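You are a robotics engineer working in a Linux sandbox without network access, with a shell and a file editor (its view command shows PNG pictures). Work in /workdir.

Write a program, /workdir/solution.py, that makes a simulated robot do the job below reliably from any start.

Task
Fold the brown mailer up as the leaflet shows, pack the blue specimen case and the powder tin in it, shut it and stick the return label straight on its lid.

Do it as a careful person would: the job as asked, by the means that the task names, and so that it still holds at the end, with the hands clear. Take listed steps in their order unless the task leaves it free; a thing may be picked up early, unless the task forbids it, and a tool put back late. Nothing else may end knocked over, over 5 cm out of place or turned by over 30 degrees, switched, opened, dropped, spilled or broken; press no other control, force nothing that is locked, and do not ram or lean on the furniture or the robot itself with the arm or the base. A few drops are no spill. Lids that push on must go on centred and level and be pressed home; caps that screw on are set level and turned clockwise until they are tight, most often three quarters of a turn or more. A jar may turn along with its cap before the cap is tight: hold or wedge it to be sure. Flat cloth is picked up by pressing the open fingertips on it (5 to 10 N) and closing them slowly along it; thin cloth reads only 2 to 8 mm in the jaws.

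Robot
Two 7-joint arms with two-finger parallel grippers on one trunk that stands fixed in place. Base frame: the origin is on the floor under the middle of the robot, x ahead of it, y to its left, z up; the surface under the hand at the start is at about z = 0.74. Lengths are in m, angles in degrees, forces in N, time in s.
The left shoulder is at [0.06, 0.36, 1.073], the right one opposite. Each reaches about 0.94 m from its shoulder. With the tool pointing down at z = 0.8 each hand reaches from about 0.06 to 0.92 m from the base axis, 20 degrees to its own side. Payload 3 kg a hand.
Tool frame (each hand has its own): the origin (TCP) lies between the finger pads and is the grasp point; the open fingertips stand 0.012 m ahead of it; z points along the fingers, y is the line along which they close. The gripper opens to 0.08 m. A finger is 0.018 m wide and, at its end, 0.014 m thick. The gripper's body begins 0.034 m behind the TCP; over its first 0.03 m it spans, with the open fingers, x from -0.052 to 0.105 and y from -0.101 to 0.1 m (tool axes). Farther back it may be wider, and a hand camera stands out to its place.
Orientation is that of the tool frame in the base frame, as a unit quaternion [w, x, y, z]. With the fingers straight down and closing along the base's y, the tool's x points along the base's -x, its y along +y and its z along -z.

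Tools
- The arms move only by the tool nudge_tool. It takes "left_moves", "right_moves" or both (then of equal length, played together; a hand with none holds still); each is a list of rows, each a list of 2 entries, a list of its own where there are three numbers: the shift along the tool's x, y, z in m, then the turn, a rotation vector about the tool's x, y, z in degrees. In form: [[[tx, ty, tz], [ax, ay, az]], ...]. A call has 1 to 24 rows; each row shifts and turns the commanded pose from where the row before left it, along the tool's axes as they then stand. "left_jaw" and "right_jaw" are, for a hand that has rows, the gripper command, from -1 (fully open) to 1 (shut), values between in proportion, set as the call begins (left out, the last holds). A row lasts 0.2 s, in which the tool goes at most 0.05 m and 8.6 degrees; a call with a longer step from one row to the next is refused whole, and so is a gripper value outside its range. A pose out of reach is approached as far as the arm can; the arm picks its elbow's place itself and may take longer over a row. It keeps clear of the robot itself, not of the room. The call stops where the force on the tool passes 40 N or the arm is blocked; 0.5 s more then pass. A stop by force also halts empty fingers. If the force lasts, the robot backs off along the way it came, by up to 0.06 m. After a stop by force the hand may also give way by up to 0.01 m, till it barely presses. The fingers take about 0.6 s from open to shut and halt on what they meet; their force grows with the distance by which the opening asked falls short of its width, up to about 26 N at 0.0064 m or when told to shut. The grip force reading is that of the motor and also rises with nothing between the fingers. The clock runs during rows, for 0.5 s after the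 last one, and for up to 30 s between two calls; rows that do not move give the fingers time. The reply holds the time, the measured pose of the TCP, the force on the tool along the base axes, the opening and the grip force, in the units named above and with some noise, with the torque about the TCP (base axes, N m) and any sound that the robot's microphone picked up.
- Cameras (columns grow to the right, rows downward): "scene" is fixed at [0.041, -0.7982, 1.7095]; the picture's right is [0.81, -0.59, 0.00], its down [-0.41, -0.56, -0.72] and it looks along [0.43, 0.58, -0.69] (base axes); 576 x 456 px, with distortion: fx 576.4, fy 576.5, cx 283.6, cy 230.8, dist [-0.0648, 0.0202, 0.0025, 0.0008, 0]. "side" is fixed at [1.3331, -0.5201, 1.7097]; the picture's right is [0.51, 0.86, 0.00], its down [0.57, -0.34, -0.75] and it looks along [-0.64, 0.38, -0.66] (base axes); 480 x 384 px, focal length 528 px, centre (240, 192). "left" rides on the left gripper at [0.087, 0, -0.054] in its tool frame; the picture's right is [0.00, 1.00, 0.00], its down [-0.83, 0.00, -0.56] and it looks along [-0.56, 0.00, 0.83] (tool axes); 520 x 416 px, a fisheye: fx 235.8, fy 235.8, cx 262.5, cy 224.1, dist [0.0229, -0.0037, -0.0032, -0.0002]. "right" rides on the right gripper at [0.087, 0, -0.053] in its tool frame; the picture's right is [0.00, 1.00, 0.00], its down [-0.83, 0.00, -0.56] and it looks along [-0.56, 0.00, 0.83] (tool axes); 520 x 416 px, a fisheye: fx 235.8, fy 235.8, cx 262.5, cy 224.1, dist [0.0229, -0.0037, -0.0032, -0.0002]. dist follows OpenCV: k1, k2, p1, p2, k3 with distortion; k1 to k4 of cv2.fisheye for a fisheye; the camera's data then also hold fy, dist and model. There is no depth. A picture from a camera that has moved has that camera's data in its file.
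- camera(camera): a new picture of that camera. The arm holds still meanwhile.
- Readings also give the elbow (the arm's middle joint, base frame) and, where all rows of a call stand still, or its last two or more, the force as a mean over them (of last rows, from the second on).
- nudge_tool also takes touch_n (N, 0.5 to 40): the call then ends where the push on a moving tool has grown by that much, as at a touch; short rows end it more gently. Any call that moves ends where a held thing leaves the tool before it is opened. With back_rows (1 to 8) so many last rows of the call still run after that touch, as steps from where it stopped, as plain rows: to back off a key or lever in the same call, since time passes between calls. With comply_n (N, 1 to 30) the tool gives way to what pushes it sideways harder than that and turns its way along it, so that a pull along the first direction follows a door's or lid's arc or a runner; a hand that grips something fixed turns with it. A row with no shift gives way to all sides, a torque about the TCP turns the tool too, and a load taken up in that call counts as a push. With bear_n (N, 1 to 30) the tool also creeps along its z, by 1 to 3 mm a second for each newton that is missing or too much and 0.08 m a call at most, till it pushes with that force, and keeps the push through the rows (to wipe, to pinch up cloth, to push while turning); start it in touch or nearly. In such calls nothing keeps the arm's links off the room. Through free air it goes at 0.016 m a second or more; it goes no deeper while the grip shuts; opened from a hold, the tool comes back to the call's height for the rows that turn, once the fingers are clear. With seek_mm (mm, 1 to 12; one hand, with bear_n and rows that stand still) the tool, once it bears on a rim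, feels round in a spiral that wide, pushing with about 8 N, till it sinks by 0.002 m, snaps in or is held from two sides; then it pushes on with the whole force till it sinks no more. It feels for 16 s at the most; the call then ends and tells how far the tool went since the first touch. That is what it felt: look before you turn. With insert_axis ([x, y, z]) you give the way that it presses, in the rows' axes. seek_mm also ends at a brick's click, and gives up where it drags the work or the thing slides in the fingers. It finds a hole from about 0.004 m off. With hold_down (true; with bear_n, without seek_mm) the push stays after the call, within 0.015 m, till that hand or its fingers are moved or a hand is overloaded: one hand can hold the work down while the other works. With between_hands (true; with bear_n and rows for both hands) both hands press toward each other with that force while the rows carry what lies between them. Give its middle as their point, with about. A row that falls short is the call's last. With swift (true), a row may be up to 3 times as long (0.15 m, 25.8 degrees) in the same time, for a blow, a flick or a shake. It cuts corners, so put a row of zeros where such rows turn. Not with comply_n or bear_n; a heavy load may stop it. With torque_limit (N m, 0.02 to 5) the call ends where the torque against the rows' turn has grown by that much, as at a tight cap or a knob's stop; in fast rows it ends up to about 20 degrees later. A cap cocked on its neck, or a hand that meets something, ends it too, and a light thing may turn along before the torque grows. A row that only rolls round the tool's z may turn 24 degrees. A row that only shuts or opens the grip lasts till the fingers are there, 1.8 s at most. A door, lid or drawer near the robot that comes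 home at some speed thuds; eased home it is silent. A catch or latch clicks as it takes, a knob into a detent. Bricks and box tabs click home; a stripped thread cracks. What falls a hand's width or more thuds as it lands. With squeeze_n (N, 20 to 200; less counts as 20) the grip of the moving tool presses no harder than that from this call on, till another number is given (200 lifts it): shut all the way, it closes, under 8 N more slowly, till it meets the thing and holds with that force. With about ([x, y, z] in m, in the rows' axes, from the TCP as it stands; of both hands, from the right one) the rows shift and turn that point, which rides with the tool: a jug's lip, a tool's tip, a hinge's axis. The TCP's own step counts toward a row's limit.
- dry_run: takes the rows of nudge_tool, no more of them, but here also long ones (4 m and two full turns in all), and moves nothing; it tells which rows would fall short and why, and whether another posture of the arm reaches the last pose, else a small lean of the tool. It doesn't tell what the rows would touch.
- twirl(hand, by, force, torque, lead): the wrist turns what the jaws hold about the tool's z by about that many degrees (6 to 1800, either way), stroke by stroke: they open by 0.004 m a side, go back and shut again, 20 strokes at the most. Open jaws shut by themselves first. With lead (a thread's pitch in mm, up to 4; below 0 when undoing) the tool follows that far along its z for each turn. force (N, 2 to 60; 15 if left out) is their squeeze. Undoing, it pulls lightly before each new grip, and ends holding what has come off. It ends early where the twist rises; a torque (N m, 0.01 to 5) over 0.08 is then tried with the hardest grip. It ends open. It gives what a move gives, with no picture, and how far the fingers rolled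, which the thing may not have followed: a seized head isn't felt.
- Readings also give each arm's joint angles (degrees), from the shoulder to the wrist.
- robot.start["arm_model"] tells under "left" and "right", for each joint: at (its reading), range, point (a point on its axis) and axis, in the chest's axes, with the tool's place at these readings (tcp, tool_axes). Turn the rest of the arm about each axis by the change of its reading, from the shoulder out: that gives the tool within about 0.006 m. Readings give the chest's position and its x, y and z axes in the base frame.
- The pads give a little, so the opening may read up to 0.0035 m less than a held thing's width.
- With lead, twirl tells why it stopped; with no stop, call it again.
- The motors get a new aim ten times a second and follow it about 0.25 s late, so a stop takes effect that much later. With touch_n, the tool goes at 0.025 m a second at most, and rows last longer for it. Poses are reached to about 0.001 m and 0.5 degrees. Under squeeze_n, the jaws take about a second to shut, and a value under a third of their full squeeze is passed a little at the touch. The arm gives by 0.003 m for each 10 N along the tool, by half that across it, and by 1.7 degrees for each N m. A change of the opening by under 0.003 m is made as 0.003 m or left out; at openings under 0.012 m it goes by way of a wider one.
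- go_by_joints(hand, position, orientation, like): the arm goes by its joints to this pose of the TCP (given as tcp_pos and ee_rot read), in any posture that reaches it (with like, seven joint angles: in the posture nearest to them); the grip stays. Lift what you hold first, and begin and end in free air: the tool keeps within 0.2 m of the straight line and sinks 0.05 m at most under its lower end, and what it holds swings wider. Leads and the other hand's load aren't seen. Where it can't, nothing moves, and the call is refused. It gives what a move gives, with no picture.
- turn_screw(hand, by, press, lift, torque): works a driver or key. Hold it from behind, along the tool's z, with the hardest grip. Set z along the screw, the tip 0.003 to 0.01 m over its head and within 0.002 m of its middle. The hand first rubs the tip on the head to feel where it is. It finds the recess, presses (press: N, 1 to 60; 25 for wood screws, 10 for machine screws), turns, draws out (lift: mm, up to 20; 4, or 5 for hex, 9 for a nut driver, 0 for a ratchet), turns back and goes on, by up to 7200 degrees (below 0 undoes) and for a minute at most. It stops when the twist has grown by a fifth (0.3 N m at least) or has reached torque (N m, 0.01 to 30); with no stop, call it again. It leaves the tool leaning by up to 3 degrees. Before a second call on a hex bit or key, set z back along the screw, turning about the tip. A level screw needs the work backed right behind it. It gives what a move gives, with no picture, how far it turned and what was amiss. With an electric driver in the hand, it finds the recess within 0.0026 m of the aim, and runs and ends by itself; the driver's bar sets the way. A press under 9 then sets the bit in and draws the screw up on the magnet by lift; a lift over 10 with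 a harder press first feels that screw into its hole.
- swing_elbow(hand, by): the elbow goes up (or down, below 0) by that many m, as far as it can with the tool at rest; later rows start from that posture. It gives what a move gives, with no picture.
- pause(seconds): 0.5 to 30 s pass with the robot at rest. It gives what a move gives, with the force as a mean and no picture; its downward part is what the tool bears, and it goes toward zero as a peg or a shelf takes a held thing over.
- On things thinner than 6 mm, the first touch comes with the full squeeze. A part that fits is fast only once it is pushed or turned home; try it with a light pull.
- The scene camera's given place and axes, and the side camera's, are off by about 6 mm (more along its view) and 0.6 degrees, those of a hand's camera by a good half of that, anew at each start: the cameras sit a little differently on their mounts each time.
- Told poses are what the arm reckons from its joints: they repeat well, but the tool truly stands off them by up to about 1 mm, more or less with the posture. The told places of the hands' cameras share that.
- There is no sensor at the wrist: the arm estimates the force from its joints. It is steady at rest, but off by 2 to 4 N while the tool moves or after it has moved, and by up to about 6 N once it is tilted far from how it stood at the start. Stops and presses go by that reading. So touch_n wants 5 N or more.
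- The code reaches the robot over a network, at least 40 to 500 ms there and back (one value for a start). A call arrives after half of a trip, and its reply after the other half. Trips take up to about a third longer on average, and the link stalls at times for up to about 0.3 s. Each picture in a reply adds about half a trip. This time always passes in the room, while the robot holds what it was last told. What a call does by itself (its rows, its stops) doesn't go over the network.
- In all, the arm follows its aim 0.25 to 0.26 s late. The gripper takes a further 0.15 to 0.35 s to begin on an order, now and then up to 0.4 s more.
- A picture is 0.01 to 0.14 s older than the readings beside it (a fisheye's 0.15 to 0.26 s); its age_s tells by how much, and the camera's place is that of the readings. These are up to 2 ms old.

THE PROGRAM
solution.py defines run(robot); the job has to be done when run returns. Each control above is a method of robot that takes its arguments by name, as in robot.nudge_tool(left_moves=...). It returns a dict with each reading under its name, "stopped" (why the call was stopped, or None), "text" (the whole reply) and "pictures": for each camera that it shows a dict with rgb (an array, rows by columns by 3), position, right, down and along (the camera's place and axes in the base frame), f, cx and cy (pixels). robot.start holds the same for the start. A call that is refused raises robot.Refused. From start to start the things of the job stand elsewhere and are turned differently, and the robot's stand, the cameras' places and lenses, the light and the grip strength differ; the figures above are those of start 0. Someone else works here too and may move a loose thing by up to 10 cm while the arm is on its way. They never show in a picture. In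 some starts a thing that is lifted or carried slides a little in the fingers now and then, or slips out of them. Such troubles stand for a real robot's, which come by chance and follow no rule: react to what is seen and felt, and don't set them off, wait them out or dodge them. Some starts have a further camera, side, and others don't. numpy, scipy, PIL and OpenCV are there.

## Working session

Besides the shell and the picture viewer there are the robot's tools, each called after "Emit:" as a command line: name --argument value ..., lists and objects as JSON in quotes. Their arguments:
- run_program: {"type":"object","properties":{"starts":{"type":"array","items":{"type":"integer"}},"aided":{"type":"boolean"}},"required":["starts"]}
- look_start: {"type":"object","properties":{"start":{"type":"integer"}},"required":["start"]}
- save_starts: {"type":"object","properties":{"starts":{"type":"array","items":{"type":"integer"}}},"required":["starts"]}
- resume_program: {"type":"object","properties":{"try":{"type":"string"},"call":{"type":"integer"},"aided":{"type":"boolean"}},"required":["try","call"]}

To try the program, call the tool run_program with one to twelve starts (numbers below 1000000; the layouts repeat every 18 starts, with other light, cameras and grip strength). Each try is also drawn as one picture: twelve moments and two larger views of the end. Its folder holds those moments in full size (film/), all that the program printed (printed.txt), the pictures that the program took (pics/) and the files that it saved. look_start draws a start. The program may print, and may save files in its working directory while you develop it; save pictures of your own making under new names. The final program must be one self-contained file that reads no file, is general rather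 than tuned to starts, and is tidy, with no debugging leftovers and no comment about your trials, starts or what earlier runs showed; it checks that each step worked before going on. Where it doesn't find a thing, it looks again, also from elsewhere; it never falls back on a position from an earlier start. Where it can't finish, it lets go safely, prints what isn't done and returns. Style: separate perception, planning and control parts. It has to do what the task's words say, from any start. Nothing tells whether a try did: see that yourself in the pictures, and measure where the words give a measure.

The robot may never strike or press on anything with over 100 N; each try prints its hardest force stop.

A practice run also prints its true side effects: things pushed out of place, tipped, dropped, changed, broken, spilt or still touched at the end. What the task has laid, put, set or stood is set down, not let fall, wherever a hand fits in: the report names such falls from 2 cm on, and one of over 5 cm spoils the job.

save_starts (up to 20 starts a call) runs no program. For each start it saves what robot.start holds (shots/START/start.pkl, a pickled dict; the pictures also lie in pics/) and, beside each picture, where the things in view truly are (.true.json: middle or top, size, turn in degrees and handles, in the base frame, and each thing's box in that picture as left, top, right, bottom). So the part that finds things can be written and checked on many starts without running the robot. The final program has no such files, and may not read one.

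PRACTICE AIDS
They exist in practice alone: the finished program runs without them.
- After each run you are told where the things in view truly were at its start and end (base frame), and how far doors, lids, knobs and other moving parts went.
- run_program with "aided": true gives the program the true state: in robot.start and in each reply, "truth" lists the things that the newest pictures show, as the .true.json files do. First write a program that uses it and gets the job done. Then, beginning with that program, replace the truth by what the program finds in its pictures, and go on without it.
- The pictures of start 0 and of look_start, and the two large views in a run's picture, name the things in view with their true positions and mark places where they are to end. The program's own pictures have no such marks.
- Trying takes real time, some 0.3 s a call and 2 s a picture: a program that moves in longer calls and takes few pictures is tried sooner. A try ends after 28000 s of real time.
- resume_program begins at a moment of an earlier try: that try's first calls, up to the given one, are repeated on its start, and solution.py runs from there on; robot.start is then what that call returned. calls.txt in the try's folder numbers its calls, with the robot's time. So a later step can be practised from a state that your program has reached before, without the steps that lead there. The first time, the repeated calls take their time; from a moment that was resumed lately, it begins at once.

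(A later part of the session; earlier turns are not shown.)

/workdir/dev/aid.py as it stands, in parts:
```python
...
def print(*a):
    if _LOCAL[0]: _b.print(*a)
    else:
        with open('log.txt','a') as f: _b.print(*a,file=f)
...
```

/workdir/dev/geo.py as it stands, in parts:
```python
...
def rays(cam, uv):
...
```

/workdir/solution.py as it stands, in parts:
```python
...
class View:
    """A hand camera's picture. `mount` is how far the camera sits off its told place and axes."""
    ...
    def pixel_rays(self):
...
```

View /workdir/v/a.png

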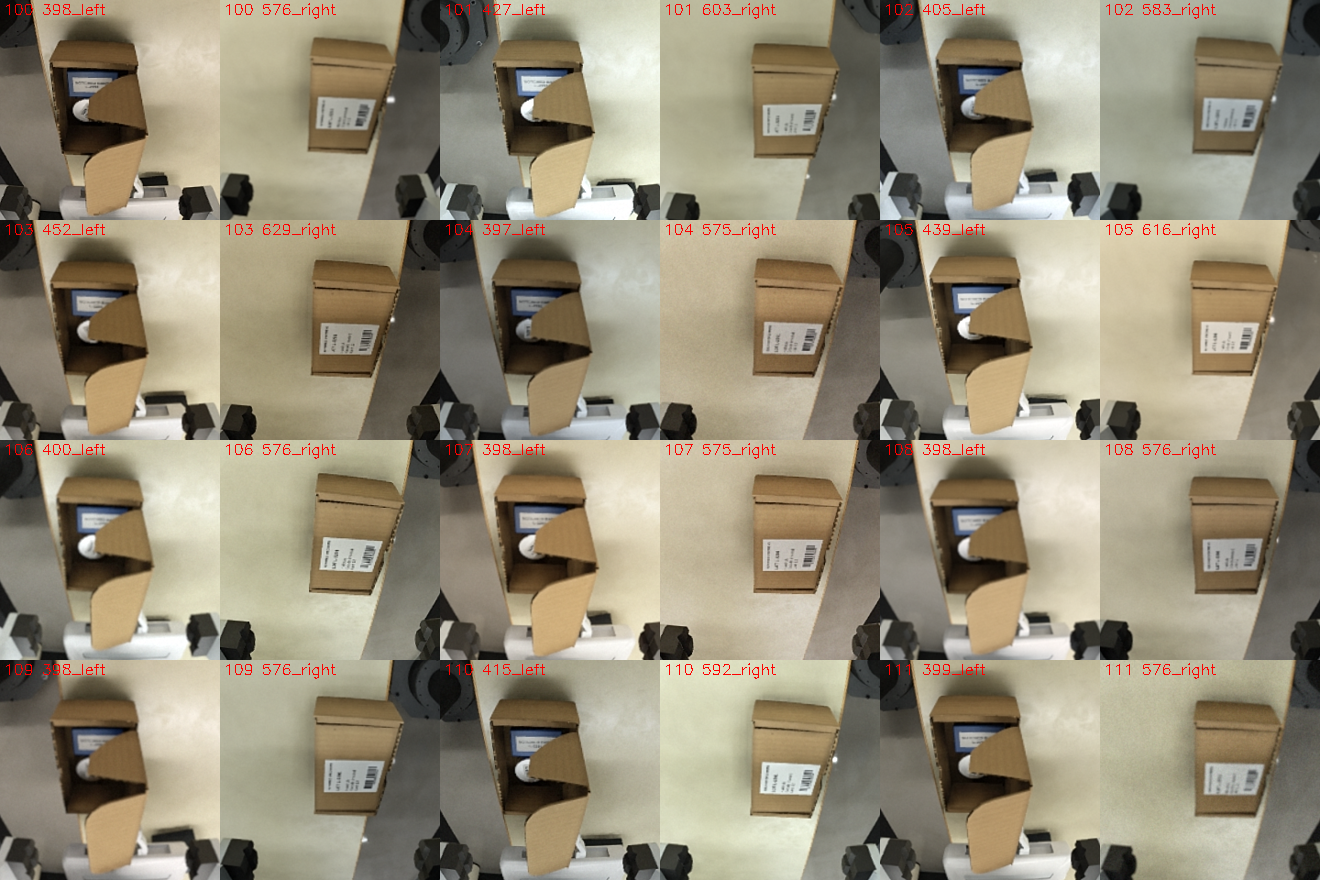

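Emit:
run_program --starts '[112,113,114,115,116,117]' --aided false

```text
start 112: the program ran to its end; ended at 939 s after 556 calls; force stops 0; side effects: none; picture: runs/061_start112/film.png
truly, at the start (base frame, m): brown mailer middle [0.583, -0.022, 0.741], turned -88.0 degrees; blue specimen case middle [0.539, 0.28, 0.749], turned -106.0 degrees; brown mailer inside top [0.587, -0.022, 0.743], turned -88.0 degrees; powder tin middle [0.678, 0.24, 0.749], turned -88.0 degrees; return label middle [0.605, -0.377, 0.816], turned -83.0 degrees; brown mailer right wall top middle [0.588, -0.177, 0.741], turned to -0.0 degrees (shut 90.0, open 0.0); brown mailer right outer wall middle [0.587, -0.142, 0.741], turned to -0.0 degrees (shut 90.0, open 0.0); brown mailer right front ear middle [0.505, -0.132, 0.741], turned to -0.0 degrees (shut 90.0, open 0.0); brown mailer right inner wall middle [0.589, -0.211, 0.741], turned to -0.0 degrees (shut 90.0, open 0.0); brown mailer left inner wall middle [0.576, 0.167, 0.741], turned to -0.0 degrees (shut 90.0, open 0.0); brown mailer right back ear middle [0.668, -0.127, 0.741], turned to 0.0 degrees (shut 90.0, open 0.0); brown mailer left wall top middle [0.578, 0.133, 0.741], turned to -0.0 degrees (shut 90.0, open 0.0); brown mailer front wall middle [0.5, -0.025, 0.741], turned to 0.0 degrees (shut 90.0, open 0.0); brown mailer left front ear middle [0.498, 0.083, 0.741], turned to -0.0 degrees (shut 90.0, open 0.0); brown mailer left outer wall middle [0.579, 0.098, 0.741], turned to -0.0 degrees (shut 90.0, open 0.0); label feeder middle [0.647, -0.372, 0.777], turned -83.0 degrees
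truly, at the end (base frame, m): brown mailer middle [0.476, -0.027, 0.741], turned -93.0 degrees; blue specimen case middle [0.476, 0.0, 0.752], turned -2.0 degrees; brown mailer inside top [0.48, -0.027, 0.743], turned -93.0 degrees; powder tin middle [0.461, -0.053, 0.752], turned -91.0 degrees; return label middle [0.475, -0.026, 0.804], turned -94.0 degrees; label feeder middle [0.647, -0.372, 0.777], turned -83.0 degrees; brown mailer left wall top middle [0.48, 0.058, 0.804], turned to 93.7 degrees (shut 90.0, open 0.0); brown mailer right wall top middle [0.471, -0.112, 0.804], turned to 90.6 degrees (shut 90.0, open 0.0); brown mailer left back ear middle [0.509, 0.056, 0.771], turned to 89.5 degrees (shut 90.0, open 0.0); brown mailer right back ear middle [0.499, -0.114, 0.771], turned to 89.5 degrees (shut 90.0, open 0.0); brown mailer left outer wall middle [0.481, 0.061, 0.773], turned to 89.6 degrees (shut 90.0, open 0.0); brown mailer right outer wall middle [0.471, -0.116, 0.773], turned to 89.6 degrees (shut 90.0, open 0.0); brown mailer left inner wall middle [0.48, 0.054, 0.773], turned to 85.6 degrees (shut 90.0, open 0.0); brown mailer left lid wing middle [0.481, 0.046, 0.779], turned to 98.5 degrees (shut 90.0, open 0.0); brown mailer right inner wall middle [0.471, -0.109, 0.774], turned to 88.8 degrees (shut 90.0, open 0.0); brown mailer right lid wing middle [0.473, -0.099, 0.78], turned to 103.3 degrees (shut 90.0, open 0.0)
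truly, parts that move: brown mailer right wall top turns from 90 (shut) to 0 (open) degrees: -0 at the start, -0 to 95.7 on the way, 90.6 at the end; brown mailer right outer wall turns from 90 (shut) to 0 (open) degrees: -0 at the start, -3.6 to 90.4 on the way, 89.6 at the end; brown mailer right front ear turns from 90 (shut) to 0 (open) degrees: -0 at the start, -2.1 to 150.8 on the way, 89.4 at the end; brown mailer right inner wall turns from 90 (shut) to 0 (open) degrees: -0 at the start, -0 to 110 on the way, 88.8 at the end; brown mailer left inner wall turns from 90 (shut) to 0 (open) degrees: -0 at the start, -0 to 109.5 on the way, 85.6 at the end; brown mailer right back ear turns from 90 (shut) to 0 (open) degrees: 0 at the start, 0 to 156.4 on the way, 89.5 at the end; brown mailer left wall top turns from 90 (shut) to 0 (open) degrees: -0 at the start, -0.4 to 99.4 on the way, 93.7 at the end; brown mailer front wall turns from 90 (shut) to 0 (open) degrees: 0 at the start, -47.4 to 136.1 on the way, 89.3 at the end
Trouble: the mailer does not look as it should.
The mailer is folded, packed, shut and labelled.

start 113: the program ran to its end; ended at 1006 s after 547 calls; force stops 0; side effects: none; picture: runs/061_start113/film.png
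truly, at the start (base frame, m): brown mailer middle [0.512, -0.076, 0.741], turned -64.0 degrees; blue specimen case middle [0.513, 0.238, 0.749], turned -57.0 degrees; brown mailer inside top [0.516, -0.074, 0.743], turned -64.0 degrees; powder tin middle [0.636, 0.304, 0.749], turned -111.0 degrees; return label middle [0.549, -0.37, 0.816], turned -94.0 degrees; label feeder middle [0.592, -0.373, 0.777], turned -94.0 degrees; brown mailer left inner wall middle [0.431, 0.094, 0.741], turned to -0.0 degrees (shut 90.0, open 0.0); brown mailer right inner wall middle [0.594, -0.246, 0.741], turned to -0.0 degrees (shut 90.0, open 0.0); brown mailer right wall top middle [0.579, -0.216, 0.741], turned to -0.0 degrees (shut 90.0, open 0.0); brown mailer left back ear middle [0.539, 0.056, 0.741], turned to 0.0 degrees (shut 90.0, open 0.0); brown mailer left lid wing middle [0.617, 0.085, 0.741], turned to 0.0 degrees (shut 90.0, open 0.0); brown mailer right outer wall middle [0.564, -0.184, 0.741], turned to -0.0 degrees (shut 90.0, open 0.0); brown mailer left wall top middle [0.445, 0.064, 0.741], turned to -0.0 degrees (shut 90.0, open 0.0); brown mailer right front ear middle [0.485, -0.208, 0.741], turned to -0.0 degrees (shut 90.0, open 0.0); brown mailer left outer wall middle [0.46, 0.032, 0.741], turned to -0.0 degrees (shut 90.0, open 0.0); brown mailer right back ear middle [0.632, -0.138, 0.741], turned to 0.0 degrees (shut 90.0, open 0.0)
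truly, at the end (base frame, m): brown mailer middle [0.449, -0.052, 0.741], turned -94.0 degrees; blue specimen case middle [0.452, -0.024, 0.752], turned -4.0 degrees; brown mailer inside top [0.453, -0.053, 0.743], turned -94.0 degrees; powder tin middle [0.436, -0.079, 0.752], turned -117.0 degrees; return label middle [0.45, -0.052, 0.804], turned -94.0 degrees; label feeder middle [0.592, -0.373, 0.777], turned -94.0 degrees; brown mailer left wall top middle [0.456, 0.033, 0.804], turned to 94.3 degrees (shut 90.0, open 0.0); brown mailer right wall top middle [0.443, -0.137, 0.805], turned to 90.3 degrees (shut 90.0, open 0.0); brown mailer left back ear middle [0.484, 0.03, 0.771], turned to 89.5 degrees (shut 90.0, open 0.0); brown mailer right back ear middle [0.471, -0.139, 0.771], turned to 89.5 degrees (shut 90.0, open 0.0); brown mailer left outer wall middle [0.456, 0.036, 0.773], turned to 89.6 degrees (shut 90.0, open 0.0); brown mailer left inner wall middle [0.455, 0.029, 0.773], turned to 85.0 degrees (shut 90.0, open 0.0); brown mailer left lid wing middle [0.456, 0.021, 0.779], turned to 98.7 degrees (shut 90.0, open 0.0); brown mailer right outer wall middle [0.443, -0.141, 0.773], turned to 89.6 degrees (shut 90.0, open 0.0); brown mailer right inner wall middle [0.443, -0.134, 0.774], turned to 89.1 degrees (shut 90.0, open 0.0); brown mailer right lid wing middle [0.446, -0.124, 0.78], turned to 103.3 degrees (shut 90.0, open 0.0)
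truly, parts that move: brown mailer left inner wall turns from 90 (shut) to 0 (open) degrees: -0 at the start, -0 to 110.1 on the way, 85 at the end; brown mailer right inner wall turns from 90 (shut) to 0 (open) degrees: -0 at the start, -0 to 109.7 on the way, 89.1 at the end; brown mailer right wall top turns from 90 (shut) to 0 (open) degrees: -0 at the start, -0 to 98.5 on the way, 90.3 at the end; brown mailer left back ear turns from 90 (shut) to 0 (open) degrees: 0 at the start, -0.9 to 152.3 on the way, 89.5 at the end; brown mailer left lid wing turns from 90 (shut) to 0 (open) degrees: 0 at the start, 0 to 172 on the way, 98.7 at the end; brown mailer right outer wall turns from 90 (shut) to 0 (open) degrees: -0 at the start, -0.4 to 90.4 on the way, 89.6 at the end; brown mailer left wall top turns from 90 (shut) to 0 (open) degrees: -0 at the start, -1.1 to 99.6 on the way, 94.3 at the end; brown mailer right front ear turns from 90 (shut) to 0 (open) degrees: -0 at the start, -4.4 to 147.6 on the way, 89.4 at the end
Trouble: the tin is not where it seemed to be.
The mailer is folded, packed, shut and labelled.

start 114: the program ran to its end; ended at 1003 s after 548 calls; force stops 0; side effects: none; picture: runs/061_start114/film.png
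truly, at the start (base frame, m): brown mailer middle [0.563, 0.092, 0.741], turned -93.0 degrees; blue specimen case middle [0.526, 0.421, 0.749], turned -94.0 degrees; brown mailer inside top [0.567, 0.092, 0.743], turned -93.0 degrees; powder tin middle [0.701, 0.422, 0.749], turned -114.0 degrees; return label middle [0.601, -0.215, 0.816], turned -95.0 degrees; brown mailer right front ear middle [0.477, -0.012, 0.741], turned to -0.0 degrees (shut 90.0, open 0.0); brown mailer right wall top middle [0.556, -0.063, 0.741], turned to -0.0 degrees (shut 90.0, open 0.0); brown mailer right outer wall middle [0.558, -0.028, 0.741], turned to -0.0 degrees (shut 90.0, open 0.0); brown mailer right inner wall middle [0.555, -0.097, 0.741], turned to -0.0 degrees (shut 90.0, open 0.0); brown mailer front wall middle [0.481, 0.096, 0.741], turned to 0.0 degrees (shut 90.0, open 0.0); brown mailer right back ear middle [0.64, -0.019, 0.741], turned to 0.0 degrees (shut 90.0, open 0.0); brown mailer left inner wall middle [0.572, 0.281, 0.741], turned to -0.0 degrees (shut 90.0, open 0.0); label feeder middle [0.644, -0.219, 0.777], turned -95.0 degrees; brown mailer left front ear middle [0.487, 0.203, 0.741], turned to -0.0 degrees (shut 90.0, open 0.0); brown mailer left wall top middle [0.57, 0.247, 0.741], turned to -0.0 degrees (shut 90.0, open 0.0); brown mailer back wall middle [0.646, 0.088, 0.741], turned to -0.0 degrees (shut 90.0, open 0.0)
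truly, at the end (base frame, m): brown mailer middle [0.475, 0.122, 0.741], turned -94.0 degrees; blue specimen case middle [0.478, 0.149, 0.752], turned -4.0 degrees; powder tin middle [0.466, 0.097, 0.752], turned -118.0 degrees; return label middle [0.478, 0.124, 0.804], turned -94.0 degrees; label feeder middle [0.644, -0.219, 0.777], turned -95.0 degrees; brown mailer left wall top middle [0.481, 0.207, 0.804], turned to 94.4 degrees (shut 90.0, open 0.0); brown mailer right wall top middle [0.47, 0.037, 0.804], turned to 93.6 degrees (shut 90.0, open 0.0); brown mailer left back ear middle [0.509, 0.205, 0.771], turned to 89.5 degrees (shut 90.0, open 0.0); brown mailer right back ear middle [0.498, 0.036, 0.771], turned to 89.5 degrees (shut 90.0, open 0.0); brown mailer left outer wall middle [0.481, 0.211, 0.773], turned to 89.6 degrees (shut 90.0, open 0.0); brown mailer left inner wall middle [0.481, 0.204, 0.773], turned to 85.0 degrees (shut 90.0, open 0.0); brown mailer right outer wall middle [0.469, 0.034, 0.773], turned to 89.6 degrees (shut 90.0, open 0.0); brown mailer left lid wing middle [0.482, 0.196, 0.779], turned to 98.9 degrees (shut 90.0, open 0.0); brown mailer right inner wall middle [0.47, 0.041, 0.773], turned to 85.8 degrees (shut 90.0, open 0.0); brown mailer right lid wing middle [0.472, 0.051, 0.78], turned to 103.3 degrees (shut 90.0, open 0.0); brown mailer right front ear middle [0.44, 0.039, 0.772], turned to 89.4 degrees (shut 90.0, open 0.0)
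truly, parts that move: brown mailer right front ear turns from 90 (shut) to 0 (open) degrees: -0 at the start, -4.5 to 150.8 on the way, 89.4 at the end; brown mailer right wall top turns from 90 (shut) to 0 (open) degrees: -0 at the start, -0 to 98.7 on the way, 93.6 at the end; brown mailer right outer wall turns from 90 (shut) to 0 (open) degrees: -0 at the start, -3.2 to 90.5 on the way, 89.6 at the end; brown mailer right inner wall turns from 90 (shut) to 0 (open) degrees: -0 at the start, -0 to 110.4 on the way, 85.8 at the end; brown mailer front wall turns from 90 (shut) to 0 (open) degrees: 0 at the start, -46.6 to 138.1 on the way, 89.3 at the end; brown mailer right back ear turns from 90 (shut) to 0 (open) degrees: 0 at the start, 0 to 159 on the way, 89.5 at the end; brown mailer left inner wall turns from 90 (shut) to 0 (open) degrees: -0 at the start, -0 to 109.6 on the way, 85 at the end; brown mailer left front ear turns from 90 (shut) to 0 (open) degrees: -0 at the start, -4.5 to 150.9 on the way, 89.4 at the end
Trouble: the case is not where it seemed to be.
The mailer is folded, packed, shut and labelled.

start 115: the program ran to its end; ended at 967 s after 524 calls; force stops 0; side effects: none; picture: runs/061_start115/film.png
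truly, at the start (base frame, m): brown mailer middle [0.57, -0.049, 0.741], turned -91.0 degrees; blue specimen case middle [0.552, 0.262, 0.749], turned -121.0 degrees; brown mailer inside top [0.574, -0.049, 0.743], turned -91.0 degrees; powder tin middle [0.689, 0.281, 0.749], turned -68.0 degrees; return label middle [0.618, -0.381, 0.816], turned -107.0 degrees; brown mailer left inner wall middle [0.574, 0.14, 0.741], turned to -0.0 degrees (shut 90.0, open 0.0); brown mailer right front ear middle [0.487, -0.155, 0.741], turned to -0.0 degrees (shut 90.0, open 0.0); brown mailer left wall top middle [0.574, 0.106, 0.741], turned to -0.0 degrees (shut 90.0, open 0.0); brown mailer right wall top middle [0.567, -0.204, 0.741], turned to -0.0 degrees (shut 90.0, open 0.0); brown mailer right outer wall middle [0.568, -0.169, 0.741], turned to -0.0 degrees (shut 90.0, open 0.0); brown mailer right inner wall middle [0.566, -0.238, 0.741], turned to -0.0 degrees (shut 90.0, open 0.0); brown mailer left outer wall middle [0.573, 0.071, 0.741], turned to -0.0 degrees (shut 90.0, open 0.0); brown mailer left front ear middle [0.491, 0.06, 0.741], turned to -0.0 degrees (shut 90.0, open 0.0); brown mailer front wall middle [0.488, -0.047, 0.741], turned to 0.0 degrees (shut 90.0, open 0.0); brown mailer right back ear middle [0.65, -0.158, 0.741], turned to 0.0 degrees (shut 90.0, open 0.0); brown mailer left back ear middle [0.654, 0.057, 0.741], turned to 0.0 degrees (shut 90.0, open 0.0)
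truly, at the end (base frame, m): brown mailer middle [0.472, -0.04, 0.741], turned -94.0 degrees; blue specimen case middle [0.477, -0.012, 0.752], turned -3.0 degrees; brown mailer inside top [0.476, -0.04, 0.743], turned -94.0 degrees; powder tin middle [0.46, -0.066, 0.752], turned -72.0 degrees; return label middle [0.47, -0.038, 0.804], turned -94.0 degrees; label feeder middle [0.659, -0.394, 0.777], turned -107.0 degrees; brown mailer left wall top middle [0.477, 0.045, 0.804], turned to 94.3 degrees (shut 90.0, open 0.0); brown mailer right wall top middle [0.466, -0.125, 0.804], turned to 90.7 degrees (shut 90.0, open 0.0); brown mailer left back ear middle [0.505, 0.043, 0.771], turned to 89.5 degrees (shut 90.0, open 0.0); brown mailer right back ear middle [0.494, -0.127, 0.771], turned to 89.5 degrees (shut 90.0, open 0.0); brown mailer left outer wall middle [0.477, 0.048, 0.773], turned to 89.6 degrees (shut 90.0, open 0.0); brown mailer left inner wall middle [0.477, 0.041, 0.773], turned to 85.1 degrees (shut 90.0, open 0.0); brown mailer right outer wall middle [0.466, -0.128, 0.773], turned to 89.6 degrees (shut 90.0, open 0.0); brown mailer left lid wing middle [0.478, 0.033, 0.779], turned to 98.8 degrees (shut 90.0, open 0.0); brown mailer right inner wall middle [0.466, -0.121, 0.774], turned to 88.7 degrees (shut 90.0, open 0.0); brown mailer right lid wing middle [0.468, -0.112, 0.78], turned to 103.3 degrees (shut 90.0, open 0.0)
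truly, parts that move: brown mailer left inner wall turns from 90 (shut) to 0 (open) degrees: -0 at the start, -0 to 109.8 on the way, 85.1 at the end; brown mailer right front ear turns from 90 (shut) to 0 (open) degrees: -0 at the start, -3.1 to 151.6 on the way, 89.4 at the end; brown mailer left wall top turns from 90 (shut) to 0 (open) degrees: -0 at the start, -0.4 to 99.6 on the way, 94.3 at the end; brown mailer right wall top turns from 90 (shut) to 0 (open) degrees: -0 at the start, -0 to 96.8 on the way, 90.7 at the end; brown mailer right outer wall turns from 90 (shut) to 0 (open) degrees: -0 at the start, -3.4 to 90.4 on the way, 89.6 at the end; brown mailer right inner wall turns from 90 (shut) to 0 (open) degrees: -0 at the start, -0 to 109.8 on the way, 88.7 at the end; brown mailer left outer wall turns from 90 (shut) to 0 (open) degrees: -0 at the start, -2.9 to 90.5 on the way, 89.6 at the end; brown mailer left front ear turns from 90 (shut) to 0 (open) degrees: -0 at the start, -3.1 to 151 on the way, 89.4 at the end
The mailer is folded, packed, shut and labelled.

start 116: the program ran to its end; ended at 995 s after 521 calls; force stops 0; side effects: none; picture: runs/061_start116/film.png
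truly, at the start (base frame, m): brown mailer middle [0.52, -0.008, 0.741], turned -63.0 degrees; blue specimen case middle [0.501, 0.318, 0.749], turned -71.0 degrees; brown mailer inside top [0.523, -0.006, 0.743], turned -63.0 degrees; powder tin middle [0.635, 0.35, 0.749], turned -67.0 degrees; return label middle [0.554, -0.314, 0.816], turned -121.0 degrees; label feeder middle [0.591, -0.336, 0.777], turned -121.0 degrees; brown mailer right inner wall middle [0.605, -0.176, 0.741], turned to -0.0 degrees (shut 90.0, open 0.0); brown mailer right wall top middle [0.59, -0.146, 0.741], turned to -0.0 degrees (shut 90.0, open 0.0); brown mailer left inner wall middle [0.434, 0.16, 0.741], turned to -0.0 degrees (shut 90.0, open 0.0); brown mailer right outer wall middle [0.574, -0.115, 0.741], turned to -0.0 degrees (shut 90.0, open 0.0); brown mailer left wall top middle [0.45, 0.13, 0.741], turned to -0.0 degrees (shut 90.0, open 0.0); brown mailer right front ear middle [0.496, -0.141, 0.741], turned to -0.0 degrees (shut 90.0, open 0.0); brown mailer left back ear middle [0.544, 0.125, 0.741], turned to 0.0 degrees (shut 90.0, open 0.0); brown mailer left outer wall middle [0.465, 0.099, 0.741], turned to -0.0 degrees (shut 90.0, open 0.0); brown mailer right back ear middle [0.641, -0.067, 0.741], turned to 0.0 degrees (shut 90.0, open 0.0); brown mailer left lid wing middle [0.621, 0.156, 0.741], turned to 0.0 degrees (shut 90.0, open 0.0)
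truly, at the end (base frame, m): brown mailer middle [0.454, 0.019, 0.741], turned -93.0 degrees; blue specimen case middle [0.459, 0.046, 0.752], turned -2.0 degrees; powder tin middle [0.445, -0.007, 0.752], turned -70.0 degrees; return label middle [0.454, 0.022, 0.804], turned -93.0 degrees; label feeder middle [0.591, -0.335, 0.777], turned -121.0 degrees; brown mailer left wall top middle [0.458, 0.104, 0.804], turned to 94.5 degrees (shut 90.0, open 0.0); brown mailer right wall top middle [0.45, -0.066, 0.804], turned to 91.7 degrees (shut 90.0, open 0.0); brown mailer left back ear middle [0.486, 0.103, 0.771], turned to 89.5 degrees (shut 90.0, open 0.0); brown mailer left outer wall middle [0.458, 0.107, 0.773], turned to 89.6 degrees (shut 90.0, open 0.0); brown mailer right outer wall middle [0.45, -0.07, 0.773], turned to 89.6 degrees (shut 90.0, open 0.0); brown mailer left inner wall middle [0.458, 0.1, 0.773], turned to 84.9 degrees (shut 90.0, open 0.0); brown mailer left lid wing middle [0.459, 0.092, 0.779], turned to 99.1 degrees (shut 90.0, open 0.0); brown mailer right inner wall middle [0.45, -0.062, 0.774], turned to 87.7 degrees (shut 90.0, open 0.0); brown mailer right lid wing middle [0.452, -0.053, 0.78], turned to 103.2 degrees (shut 90.0, open 0.0); brown mailer left front ear middle [0.429, 0.105, 0.772], turned to 89.4 degrees (shut 90.0, open 0.0); brown mailer lid middle [0.454, 0.019, 0.802], turned to 91.5 degrees (shut 90.0, open 0.0)
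truly, parts that move: brown mailer right inner wall turns from 90 (shut) to 0 (open) degrees: -0 at the start, -0 to 110.2 on the way, 87.7 at the end; brown mailer right wall top turns from 90 (shut) to 0 (open) degrees: -0 at the start, -0 to 99.3 on the way, 91.7 at the end; brown mailer left inner wall turns from 90 (shut) to 0 (open) degrees: -0 at the start, -0 to 108.8 on the way, 84.9 at the end; brown mailer right outer wall turns from 90 (shut) to 0 (open) degrees: -0 at the start, -3.4 to 90.4 on the way, 89.6 at the end; brown mailer left wall top turns from 90 (shut) to 0 (open) degrees: -0 at the start, -0.4 to 99.6 on the way, 94.5 at the end; brown mailer right front ear turns from 90 (shut) to 0 (open) degrees: -0 at the start, -3.8 to 151.4 on the way, 89.4 at the end; brown mailer left back ear turns from 90 (shut) to 0 (open) degrees: 0 at the start, -2.3 to 157.9 on the way, 89.5 at the end; brown mailer left outer wall turns from 90 (shut) to 0 (open) degrees: -0 at the start, -2.9 to 90.4 on the way, 89.6 at the end
The mailer is folded, packed, shut and labelled.

start 117: the program ran to its end; ended at 1045 s after 550 calls; force stops 2, the hardest at 40 N; side effects: none; picture: runs/061_start117/film.png
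truly, at the start (base frame, m): brown mailer middle [0.563, 0.151, 0.741], turned -118.0 degrees; blue specimen case middle [0.544, 0.389, 0.749], turned -95.0 degrees; brown mailer inside top [0.567, 0.149, 0.743], turned -118.0 degrees; powder tin middle [0.702, 0.395, 0.749], turned -60.0 degrees; return label middle [0.624, -0.185, 0.816], turned -120.0 degrees; brown mailer right inner wall middle [0.474, -0.015, 0.741], turned to -0.0 degrees (shut 90.0, open 0.0); brown mailer right wall top middle [0.49, 0.015, 0.741], turned to -0.0 degrees (shut 90.0, open 0.0); brown mailer right outer wall middle [0.506, 0.045, 0.741], turned to -0.0 degrees (shut 90.0, open 0.0); brown mailer right back ear middle [0.584, 0.017, 0.741], turned to 0.0 degrees (shut 90.0, open 0.0); brown mailer right front ear middle [0.44, 0.095, 0.741], turned to -0.0 degrees (shut 90.0, open 0.0); brown mailer right lid wing middle [0.66, -0.015, 0.741], turned to 0.0 degrees (shut 90.0, open 0.0); label feeder middle [0.662, -0.206, 0.777], turned -120.0 degrees; brown mailer back wall middle [0.636, 0.111, 0.741], turned to -0.0 degrees (shut 90.0, open 0.0); brown mailer lid middle [0.708, 0.073, 0.741], turned to -0.0 degrees (shut 90.0, open 0.0); brown mailer front wall middle [0.49, 0.19, 0.741], turned to 0.0 degrees (shut 90.0, open 0.0); brown mailer left front ear middle [0.543, 0.284, 0.741], turned to -0.0 degrees (shut 90.0, open 0.0)
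truly, at the end (base frame, m): brown mailer middle [0.48, 0.126, 0.741], turned -93.0 degrees; blue specimen case middle [0.48, 0.154, 0.752], turned -3.0 degrees; brown mailer inside top [0.484, 0.126, 0.743], turned -93.0 degrees; powder tin middle [0.466, 0.1, 0.752], turned -63.0 degrees; return label middle [0.48, 0.128, 0.804], turned -94.0 degrees; label feeder middle [0.662, -0.206, 0.777], turned -120.0 degrees; brown mailer left wall top middle [0.486, 0.212, 0.804], turned to 94.2 degrees (shut 90.0, open 0.0); brown mailer right wall top middle [0.475, 0.041, 0.804], turned to 91.3 degrees (shut 90.0, open 0.0); brown mailer left back ear middle [0.514, 0.21, 0.771], turned to 89.5 degrees (shut 90.0, open 0.0); brown mailer right back ear middle [0.503, 0.04, 0.771], turned to 89.5 degrees (shut 90.0, open 0.0); brown mailer left outer wall middle [0.486, 0.215, 0.773], turned to 89.6 degrees (shut 90.0, open 0.0); brown mailer left inner wall middle [0.485, 0.208, 0.773], turned to 85.1 degrees (shut 90.0, open 0.0); brown mailer right outer wall middle [0.475, 0.038, 0.773], turned to 89.6 degrees (shut 90.0, open 0.0); brown mailer left lid wing middle [0.486, 0.2, 0.779], turned to 99.1 degrees (shut 90.0, open 0.0); brown mailer right inner wall middle [0.475, 0.045, 0.774], turned to 88.1 degrees (shut 90.0, open 0.0); brown mailer right lid wing middle [0.478, 0.055, 0.78], turned to 103.2 degrees (shut 90.0, open 0.0)
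truly, parts that move: brown mailer right inner wall turns from 90 (shut) to 0 (open) degrees: -0 at the start, -0 to 109.9 on the way, 88.1 at the end; brown mailer right wall top turns from 90 (shut) to 0 (open) degrees: -0 at the start, -0 to 97.5 on the way, 91.3 at the end; brown mailer right outer wall turns from 90 (shut) to 0 (open) degrees: -0 at the start, -3.3 to 90.5 on the way, 89.6 at the end; brown mailer right back ear turns from 90 (shut) to 0 (open) degrees: 0 at the start, 0 to 154.7 on the way, 89.5 at the end; brown mailer right front ear turns from 90 (shut) to 0 (open) degrees: -0 at the start, -1.5 to 151.3 on the way, 89.4 at the end; brown mailer right lid wing turns from 90 (shut) to 0 (open) degrees: 0 at the start, 0 to 172 on the way, 103.2 at the end; brown mailer back wall turns from 90 (shut) to 0 (open) degrees: -0 at the start, -0 to 129.8 on the way, 91.1 at the end; brown mailer lid turns from 90 (shut) to 0 (open) degrees: -0 at the start, -3.3 to 91.5 on the way, 91.5 at the end
Trouble: the left hand was stopped in row 1 (left hand): the force on the tool passed its limit at 40 N (the readings are from after the stop); the commanded pose is now the measured one.
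The mailer is folded, packed, shut and labelled.
```

```bash
cd /workdir; cmp solution.py runs/061_start117/solution.py && echo same; for s in 112 113 114 117; do echo -n "$s: "; ls runs/061_start$s/pics/*.png | sed 's/.*\///; s/.png//; s/_left/L/; s/_right/R/' | tail -n +15 | tr '\n' ' '; echo; done; python3 - <<'E'
import glob,cv2,numpy as np,os
rows=[]
for d in sorted(glob.glob('runs/061_start*')):
    P=sorted(glob.glob(d+'/pics/*.png'))
    t=[]
    for p in (P[-9],P[-1]):
        im=cv2.imread(p)[90:330,140:380]
        im=cv2.resize(im,(220,220),interpolation=cv2.INTER_CUBIC)
        cv2.putText(im,d[-3:]+' '+os.path.basename(p)[:-4],(3,14),0,.5,(0,0,255),1); t.append(im)
    rows.append(np.hstack(t))
cv2.imwrite('v/a.png',np.vstack([np.hstack(rows[i:i+3]) for i in range(0,6,3)]))
E
```

```text
same
112: 041L 056L 078L 099L 118L 141L 147R 150R 154R 167L 172R 178R 205R 211L 237L 243L 266R 271R 279L 310R 315R 318R 321R 359L 364L 367L 379L 384L 387L 399L 432L 444R 459L 465R 469R 478L 485L 500R 609R 
113: 042L 057L 080L 101L 120L 142L 148R 176R 182L 209L 214L 238R 243R 252L 282R 288R 325L 330L 334L 345L 351L 354L 366L 372R 377L 380L 392L 425L 436R 452L 457R 461R 470L 478L 492R 602R 
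114: 041L 057L 081L 101L 120L 142L 148R 176R 182L 209L 214L 237R 243R 251L 282R 287R 325L 330L 333L 346L 351R 356L 359L 371L 376L 379L 391L 424L 435R 451L 456R 460R 470L 477L 492R 601R 
117: 041L 055L 078L 085R 091L 113L 133L 151L 173L 179R 206R 212L 239L 244L 267R 272R 281L 311R 316R 354L 359L 362L 374L 379L 382L 394L 427L 438R 454L 459R 463R 473L 480L 495R 604R 
```

View /workdir/v/a.png

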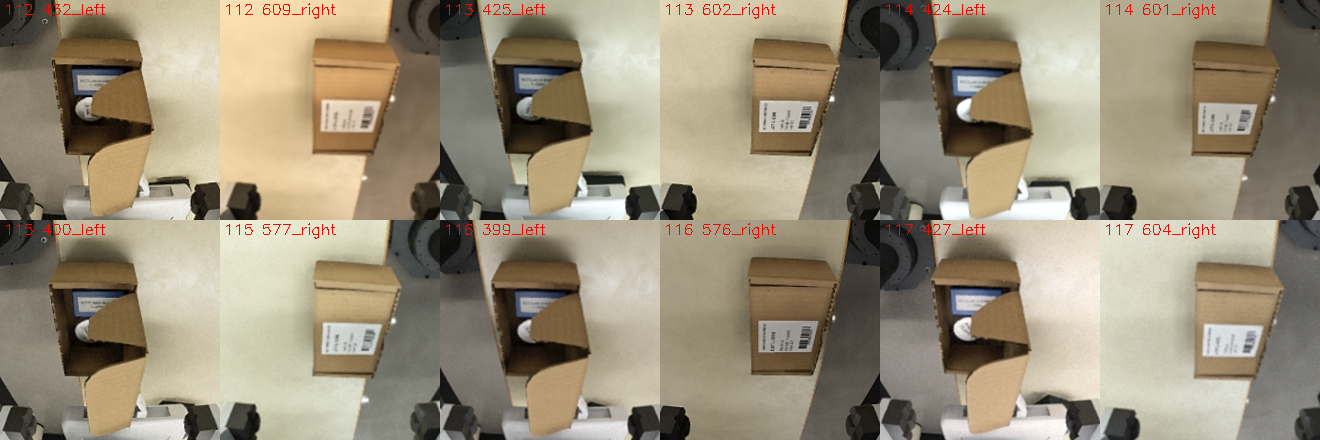

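```bash
cd /workdir && cat runs/061_start112/pics/147_right.json | head -c 700; echo; cat > dev/seg.py <<'E'
import sys,json,cv2,numpy as np,importlib.util
def load(path):
    sp=importlib.util.spec_from_file_location('s',path); m=importlib.util.module_from_spec(sp); sp.loader.exec_module(m); return m
def picture(p):
    j=json.load(open(p[:-4]+'.json')); j['rgb']=cv2.imread(p)[...,::-1].copy(); return j
def view(S,p):
    j=picture(p)
    r,d,a=(np.array(j[k]) for k in ('right','down','along'))
    # tool axes from the camera's
    cam=np.array([[0,1,0],[-0.829,0,-0.559],[-0.559,0,0.829]])
    tool=np.array([r,d,a]).T@cam
    tcp=np.array(j['position'])-tool@np.array([0.087,0,-0.0535])
    return S.View(j,(tcp,tool),1 if 'left' in p else -1,np.zeros(6))
def draw(v,name,W=330):
    im=v.picture['rgb'][...,::-1].copy()
    m=((v.outside<0)&v.clear).astype(np.uint8)
    cs,_=cv2.findContours(m,cv2.RETR_LIST,cv2.CHAIN_APPROX_NONE); cv2.drawContours(im,cs,-1,(255,0,0),1)
    im[m>0]=(im[m>0]*0.75+np.array([60,0,0])).astype(np.uint8)
    im=cv2.resize(im,(W,int(W*.8)),interpolation=cv2.INTER_AREA); cv2.putText(im,name,(3,14),0,.5,(0,0,255),1); return im
if __name__=='__main__':
    S=load(sys.argv[1]); cols=int(sys.argv[2])
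    F=[draw(view(S,p),p.split('start')[1].replace('/pics/',' ')[:-4]) for p in sys.argv[3:]]
    F+=[F[0]*0]*(-len(F)%cols); cv2.imwrite('v/a.png',np.vstack([np.hstack(F[i:i+cols]) for i in range(0,len(F),cols)]))
E
A=runs/061_start112/pics; python3 dev/seg.py solution.py 4 $A/{147,150,154,172,315,318,321,609}_right.png
```

```text
{"position": [0.4941, -0.2439, 1.03], "right": [-1.0, -0.0042, -0.002], "down": [-0.0044, 0.7182, 0.6959], "along": [-0.0015, 0.6959, -0.7182], "f": 235.8, "cx": 262.5, "cy": 224.1, "fy": 235.8, "dist": [0.0229, -0.0037, -0.0032, -0.0002], "model": "fisheye", "age_s": 0.249}
```

View /workdir/v/a.png

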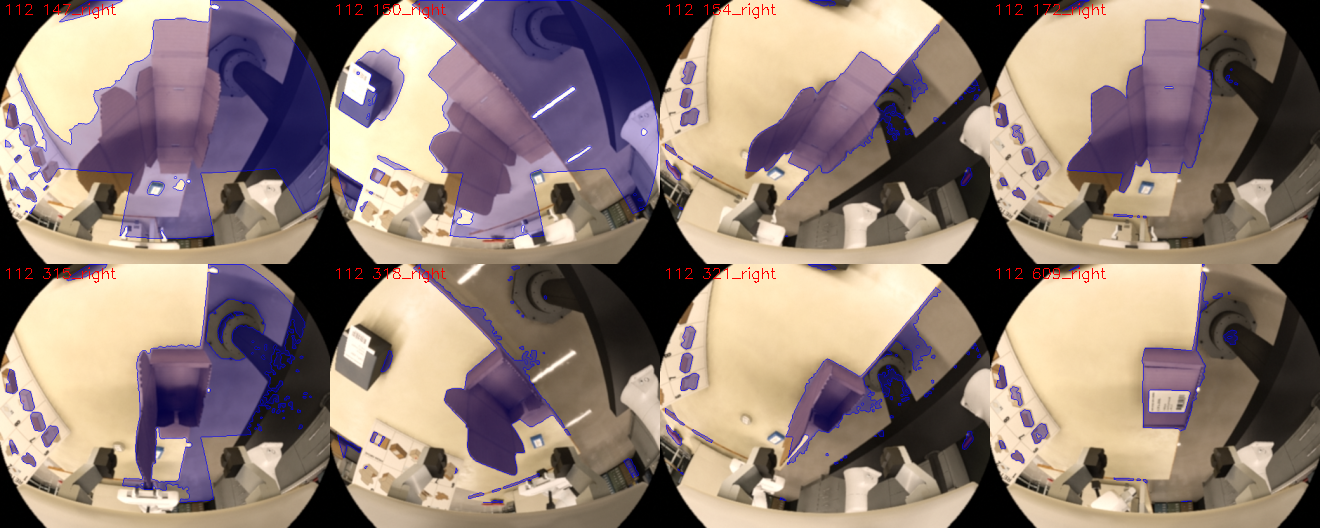

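```bash
cd /workdir; cp solution.py sol_v1.py; rm -rf dev_old12; cp -r dev dev_old12; cat > dev/seg2.py <<'E'
import sys,glob,numpy as np,cv2
sys.path.insert(0,'dev'); import seg
S=seg.load('sol_v1.py')
def parts(p):
    v=seg.view(S,p); rays=v.pixel_rays()
    red,green,blue=np.moveaxis(v.colour,-1,0)
    brown=red-green-0.15*(green-blue); eye=v.told[0]
    x,y,_=np.moveaxis(eye+rays*(S.TABLE-eye[2])/np.minimum(rays[...,2:],-1e-6),-1,0)
    table=v.clear&(x>0.38)&(x<0.8)&(abs(y)<0.6)
    return v,red,green,blue,brown,table
if __name__=='__main__':
  for p in ['147','150','154','172','315','609']:
    v,red,green,blue,brown,table=parts(f'runs/061_start112/pics/{p}_right.png')
    R=np.exp(red)-10
    t=table&(green>np.percentile(green[table],80)-0.4)
    print(p,'ref %.3f'%np.percentile(brown[t],25),' | '.join('%d: n%d %.3f/%.3f'%(lo,m.sum()//100,*np.percentile(brown[m],(10,50))) for lo,hi in ((120,160),(160,200),(200,225),(225,240),(240,250),(250,256)) for m in [table&(R>=lo)&(R<hi)] if m.sum()>50))
  for d in sorted(glob.glob('runs/059_start*')+glob.glob('runs/06[01]_start*')):
    out=d[-3:]
    for side in ('left','right'):
        refs,sat=[],[]
        for p in sorted(glob.glob(d+f'/pics/*_{side}.png'))[1::2]:
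            v,red,green,blue,brown,table=parts(p)
            t=table&(green>np.percentile(green[table],80)-0.4)
            refs.append(np.percentile(brown[t],25)); sat.append(np.mean(np.exp(red[t])-10>248))
        out+='  %s ref %.3f %.3f %.3f sat %.2f %.2f'%(side[0],min(refs),np.median(refs),max(refs),np.median(sat),max(sat))
    print(out)
E
python3 dev/seg2.py
```

```text
147 ref 0.001 120: n87 0.119/0.216 | 160: n110 0.119/0.206 | 200: n53 0.085/0.171 | 225: n49 0.086/0.159 | 240: n48 0.085/0.153 | 250: n328 -0.017/0.017
150 ref -0.002 120: n179 0.107/0.207 | 160: n91 0.103/0.204 | 200: n49 0.084/0.165 | 225: n40 0.085/0.108 | 240: n56 0.080/0.150 | 250: n227 -0.018/0.002
154 ref 0.069 120: n94 0.115/0.209 | 160: n54 0.107/0.190 | 200: n60 0.088/0.107 | 225: n118 0.083/0.089 | 240: n93 0.079/0.082 | 250: n241 0.030/0.067
172 ref 0.078 120: n134 0.120/0.209 | 160: n100 0.086/0.170 | 200: n126 0.082/0.131 | 225: n184 0.077/0.081 | 240: n87 0.071/0.076
315 ref 0.046 120: n60 0.115/0.188 | 160: n45 0.103/0.198 | 200: n55 0.085/0.090 | 225: n61 0.085/0.090 | 240: n81 0.080/0.084 | 250: n331 0.024/0.056
609 ref 0.077 120: n50 0.114/0.171 | 160: n60 0.091/0.186 | 200: n106 0.085/0.090 | 225: n117 0.080/0.085 | 240: n151 0.078/0.081 | 250: n232 0.049/0.070
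100  l ref 0.035 0.036 0.039 sat 0.00 0.01  r ref 0.000 0.002 0.004 sat 0.00 0.02
101  l ref -0.034 -0.031 -0.027 sat 0.00 0.01  r ref -0.014 -0.013 -0.012 sat 0.00 0.02
102  l ref -0.028 -0.026 -0.024 sat 0.00 0.02  r ref -0.038 -0.037 -0.036 sat 0.00 0.00
103  l ref 0.020 0.022 0.026 sat 0.00 0.02  r ref 0.016 0.023 0.026 sat 0.00 0.00
104  l ref -0.022 -0.020 -0.015 sat 0.00 0.00  r ref 0.021 0.030 0.036 sat 0.01 0.33
105  l ref 0.002 0.003 0.006 sat 0.00 0.21  r ref 0.024 0.030 0.031 sat 0.00 0.42
106  l ref -0.009 -0.007 -0.005 sat 0.00 0.02  r ref -0.020 -0.017 -0.015 sat 0.00 0.00
107  l ref 0.018 0.021 0.029 sat 0.00 0.00  r ref 0.016 0.025 0.033 sat 0.00 0.00
108  l ref 0.017 0.019 0.020 sat 0.00 0.00  r ref 0.011 0.012 0.014 sat 0.00 0.07
109  l ref 0.023 0.024 0.029 sat 0.00 0.30  r ref -0.026 -0.021 -0.017 sat 0.00 0.00
110  l ref -0.007 -0.006 -0.002 sat 0.00 0.01  r ref -0.036 -0.031 -0.029 sat 0.00 0.02
111  l ref 0.006 0.006 0.012 sat 0.00 0.00  r ref -0.014 -0.012 -0.007 sat 0.00 0.03
112  l ref 0.015 0.017 0.027 sat 0.00 0.01  r ref -0.002 0.059 0.085 sat 0.51 0.73
113  l ref -0.028 -0.025 -0.025 sat 0.00 0.12  r ref 0.021 0.024 0.025 sat 0.00 0.24
114  l ref -0.021 -0.018 -0.015 sat 0.00 0.05  r ref 0.009 0.016 0.019 sat 0.00 0.03
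115  l ref 0.007 0.009 0.015 sat 0.00 0.00  r ref -0.023 -0.021 -0.015 sat 0.09 0.51
116  l ref 0.019 0.021 0.024 sat 0.00 0.00  r ref 0.019 0.025 0.029 sat 0.00 0.00
117  l ref 0.027 0.029 0.034 sat 0.00 0.12  r ref -0.012 -0.009 -0.006 sat 0.00 0.19
```

Emit:
save_starts --starts '[200,201,202,203,204,205,206,207,208,209,210,211,212,213,214,215,216,217,218,219]'

```text
shots/200: start.pkl, pics/000_scene.true.json, pics/000_right.true.json, pics/000_left.true.json, pics/000_side.true.json
shots/201: start.pkl, pics/000_scene.true.json, pics/000_right.true.json, pics/000_left.true.json, pics/000_side.true.json
shots/202: start.pkl, pics/000_scene.true.json, pics/000_right.true.json, pics/000_left.true.json, pics/000_side.true.json
shots/203: start.pkl, pics/000_scene.true.json, pics/000_right.true.json, pics/000_left.true.json, pics/000_side.true.json
shots/204: start.pkl, pics/000_scene.true.json, pics/000_right.true.json, pics/000_left.true.json, pics/000_side.true.json
shots/205: start.pkl, pics/000_scene.true.json, pics/000_right.true.json, pics/000_left.true.json, pics/000_side.true.json
shots/206: start.pkl, pics/000_scene.true.json, pics/000_right.true.json, pics/000_left.true.json, pics/000_side.true.json
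shots/207: start.pkl, pics/000_scene.true.json, pics/000_right.true.json, pics/000_left.true.json, pics/000_side.true.json
shots/208: start.pkl, pics/000_scene.true.json, pics/000_right.true.json, pics/000_left.true.json, pics/000_side.true.json
shots/209: start.pkl, pics/000_scene.true.json, pics/000_right.true.json, pics/000_left.true.json, pics/000_side.true.json
shots/210: start.pkl, pics/000_scene.true.json, pics/000_right.true.json, pics/000_left.true.json, pics/000_side.true.json
shots/211: start.pkl, pics/000_scene.true.json, pics/000_right.true.json, pics/000_left.true.json, pics/000_side.true.json
shots/212: start.pkl, pics/000_scene.true.json, pics/000_right.true.json, pics/000_left.true.json, pics/000_side.true.json
shots/213: start.pkl, pics/000_scene.true.json, pics/000_right.true.json, pics/000_left.true.json, pics/000_side.true.json
shots/214: start.pkl, pics/000_scene.true.json, pics/000_right.true.json, pics/000_left.true.json, pics/000_side.true.json
shots/215: start.pkl, pics/000_scene.true.json, pics/000_right.true.json, pics/000_left.true.json, pics/000_side.true.json
shots/216: start.pkl, pics/000_scene.true.json, pics/000_right.true.json, pics/000_left.true.json, pics/000_side.true.json
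shots/217: start.pkl, pics/000_scene.true.json, pics/000_right.true.json, pics/000_left.true.json, pics/000_side.true.json
shots/218: start.pkl, pics/000_scene.true.json, pics/000_right.true.json, pics/000_left.true.json, pics/000_side.true.json
shots/219: start.pkl, pics/000_scene.true.json, pics/000_right.true.json, pics/000_left.true.json, pics/000_side.true.json
```

Emit:
save_starts --starts '[220,221,222,223,224,225,226,227,228,229,230,231,232,233,234,235,236,237,238,239]'

```text
shots/220: start.pkl, pics/000_scene.true.json, pics/000_right.true.json, pics/000_left.true.json, pics/000_side.true.json
shots/221: start.pkl, pics/000_scene.true.json, pics/000_right.true.json, pics/000_left.true.json, pics/000_side.true.json
shots/222: start.pkl, pics/000_scene.true.json, pics/000_right.true.json, pics/000_left.true.json, pics/000_side.true.json
shots/223: start.pkl, pics/000_scene.true.json, pics/000_right.true.json, pics/000_left.true.json, pics/000_side.true.json
shots/224: start.pkl, pics/000_scene.true.json, pics/000_right.true.json, pics/000_left.true.json, pics/000_side.true.json
shots/225: start.pkl, pics/000_scene.true.json, pics/000_right.true.json, pics/000_left.true.json, pics/000_side.true.json
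shots/226: start.pkl, pics/000_scene.true.json, pics/000_right.true.json, pics/000_left.true.json, pics/000_side.true.json
shots/227: start.pkl, pics/000_scene.true.json, pics/000_right.true.json, pics/000_left.true.json, pics/000_side.true.json
shots/228: start.pkl, pics/000_scene.true.json, pics/000_right.true.json, pics/000_left.true.json, pics/000_side.true.json
shots/229: start.pkl, pics/000_scene.true.json, pics/000_right.true.json, pics/000_left.true.json, pics/000_side.true.json
shots/230: start.pkl, pics/000_scene.true.json, pics/000_right.true.json, pics/000_left.true.json, pics/000_side.true.json
shots/231: start.pkl, pics/000_scene.true.json, pics/000_right.true.json, pics/000_left.true.json, pics/000_side.true.json
shots/232: start.pkl, pics/000_scene.true.json, pics/000_right.true.json, pics/000_left.true.json, pics/000_side.true.json
shots/233: start.pkl, pics/000_scene.true.json, pics/000_right.true.json, pics/000_left.true.json, pics/000_side.true.json
shots/234: start.pkl, pics/000_scene.true.json, pics/000_right.true.json, pics/000_left.true.json, pics/000_side.true.json
shots/235: start.pkl, pics/000_scene.true.json, pics/000_right.true.json, pics/000_left.true.json, pics/000_side.true.json
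shots/236: start.pkl, pics/000_scene.true.json, pics/000_right.true.json, pics/000_left.true.json, pics/000_side.true.json
shots/237: start.pkl, pics/000_scene.true.json, pics/000_right.true.json, pics/000_left.true.json, pics/000_side.true.json
shots/238: start.pkl, pics/000_scene.true.json, pics/000_right.true.json, pics/000_left.true.json, pics/000_side.true.json
shots/239: start.pkl, pics/000_scene.true.json, pics/000_right.true.json, pics/000_left.true.json, pics/000_side.true.json
```

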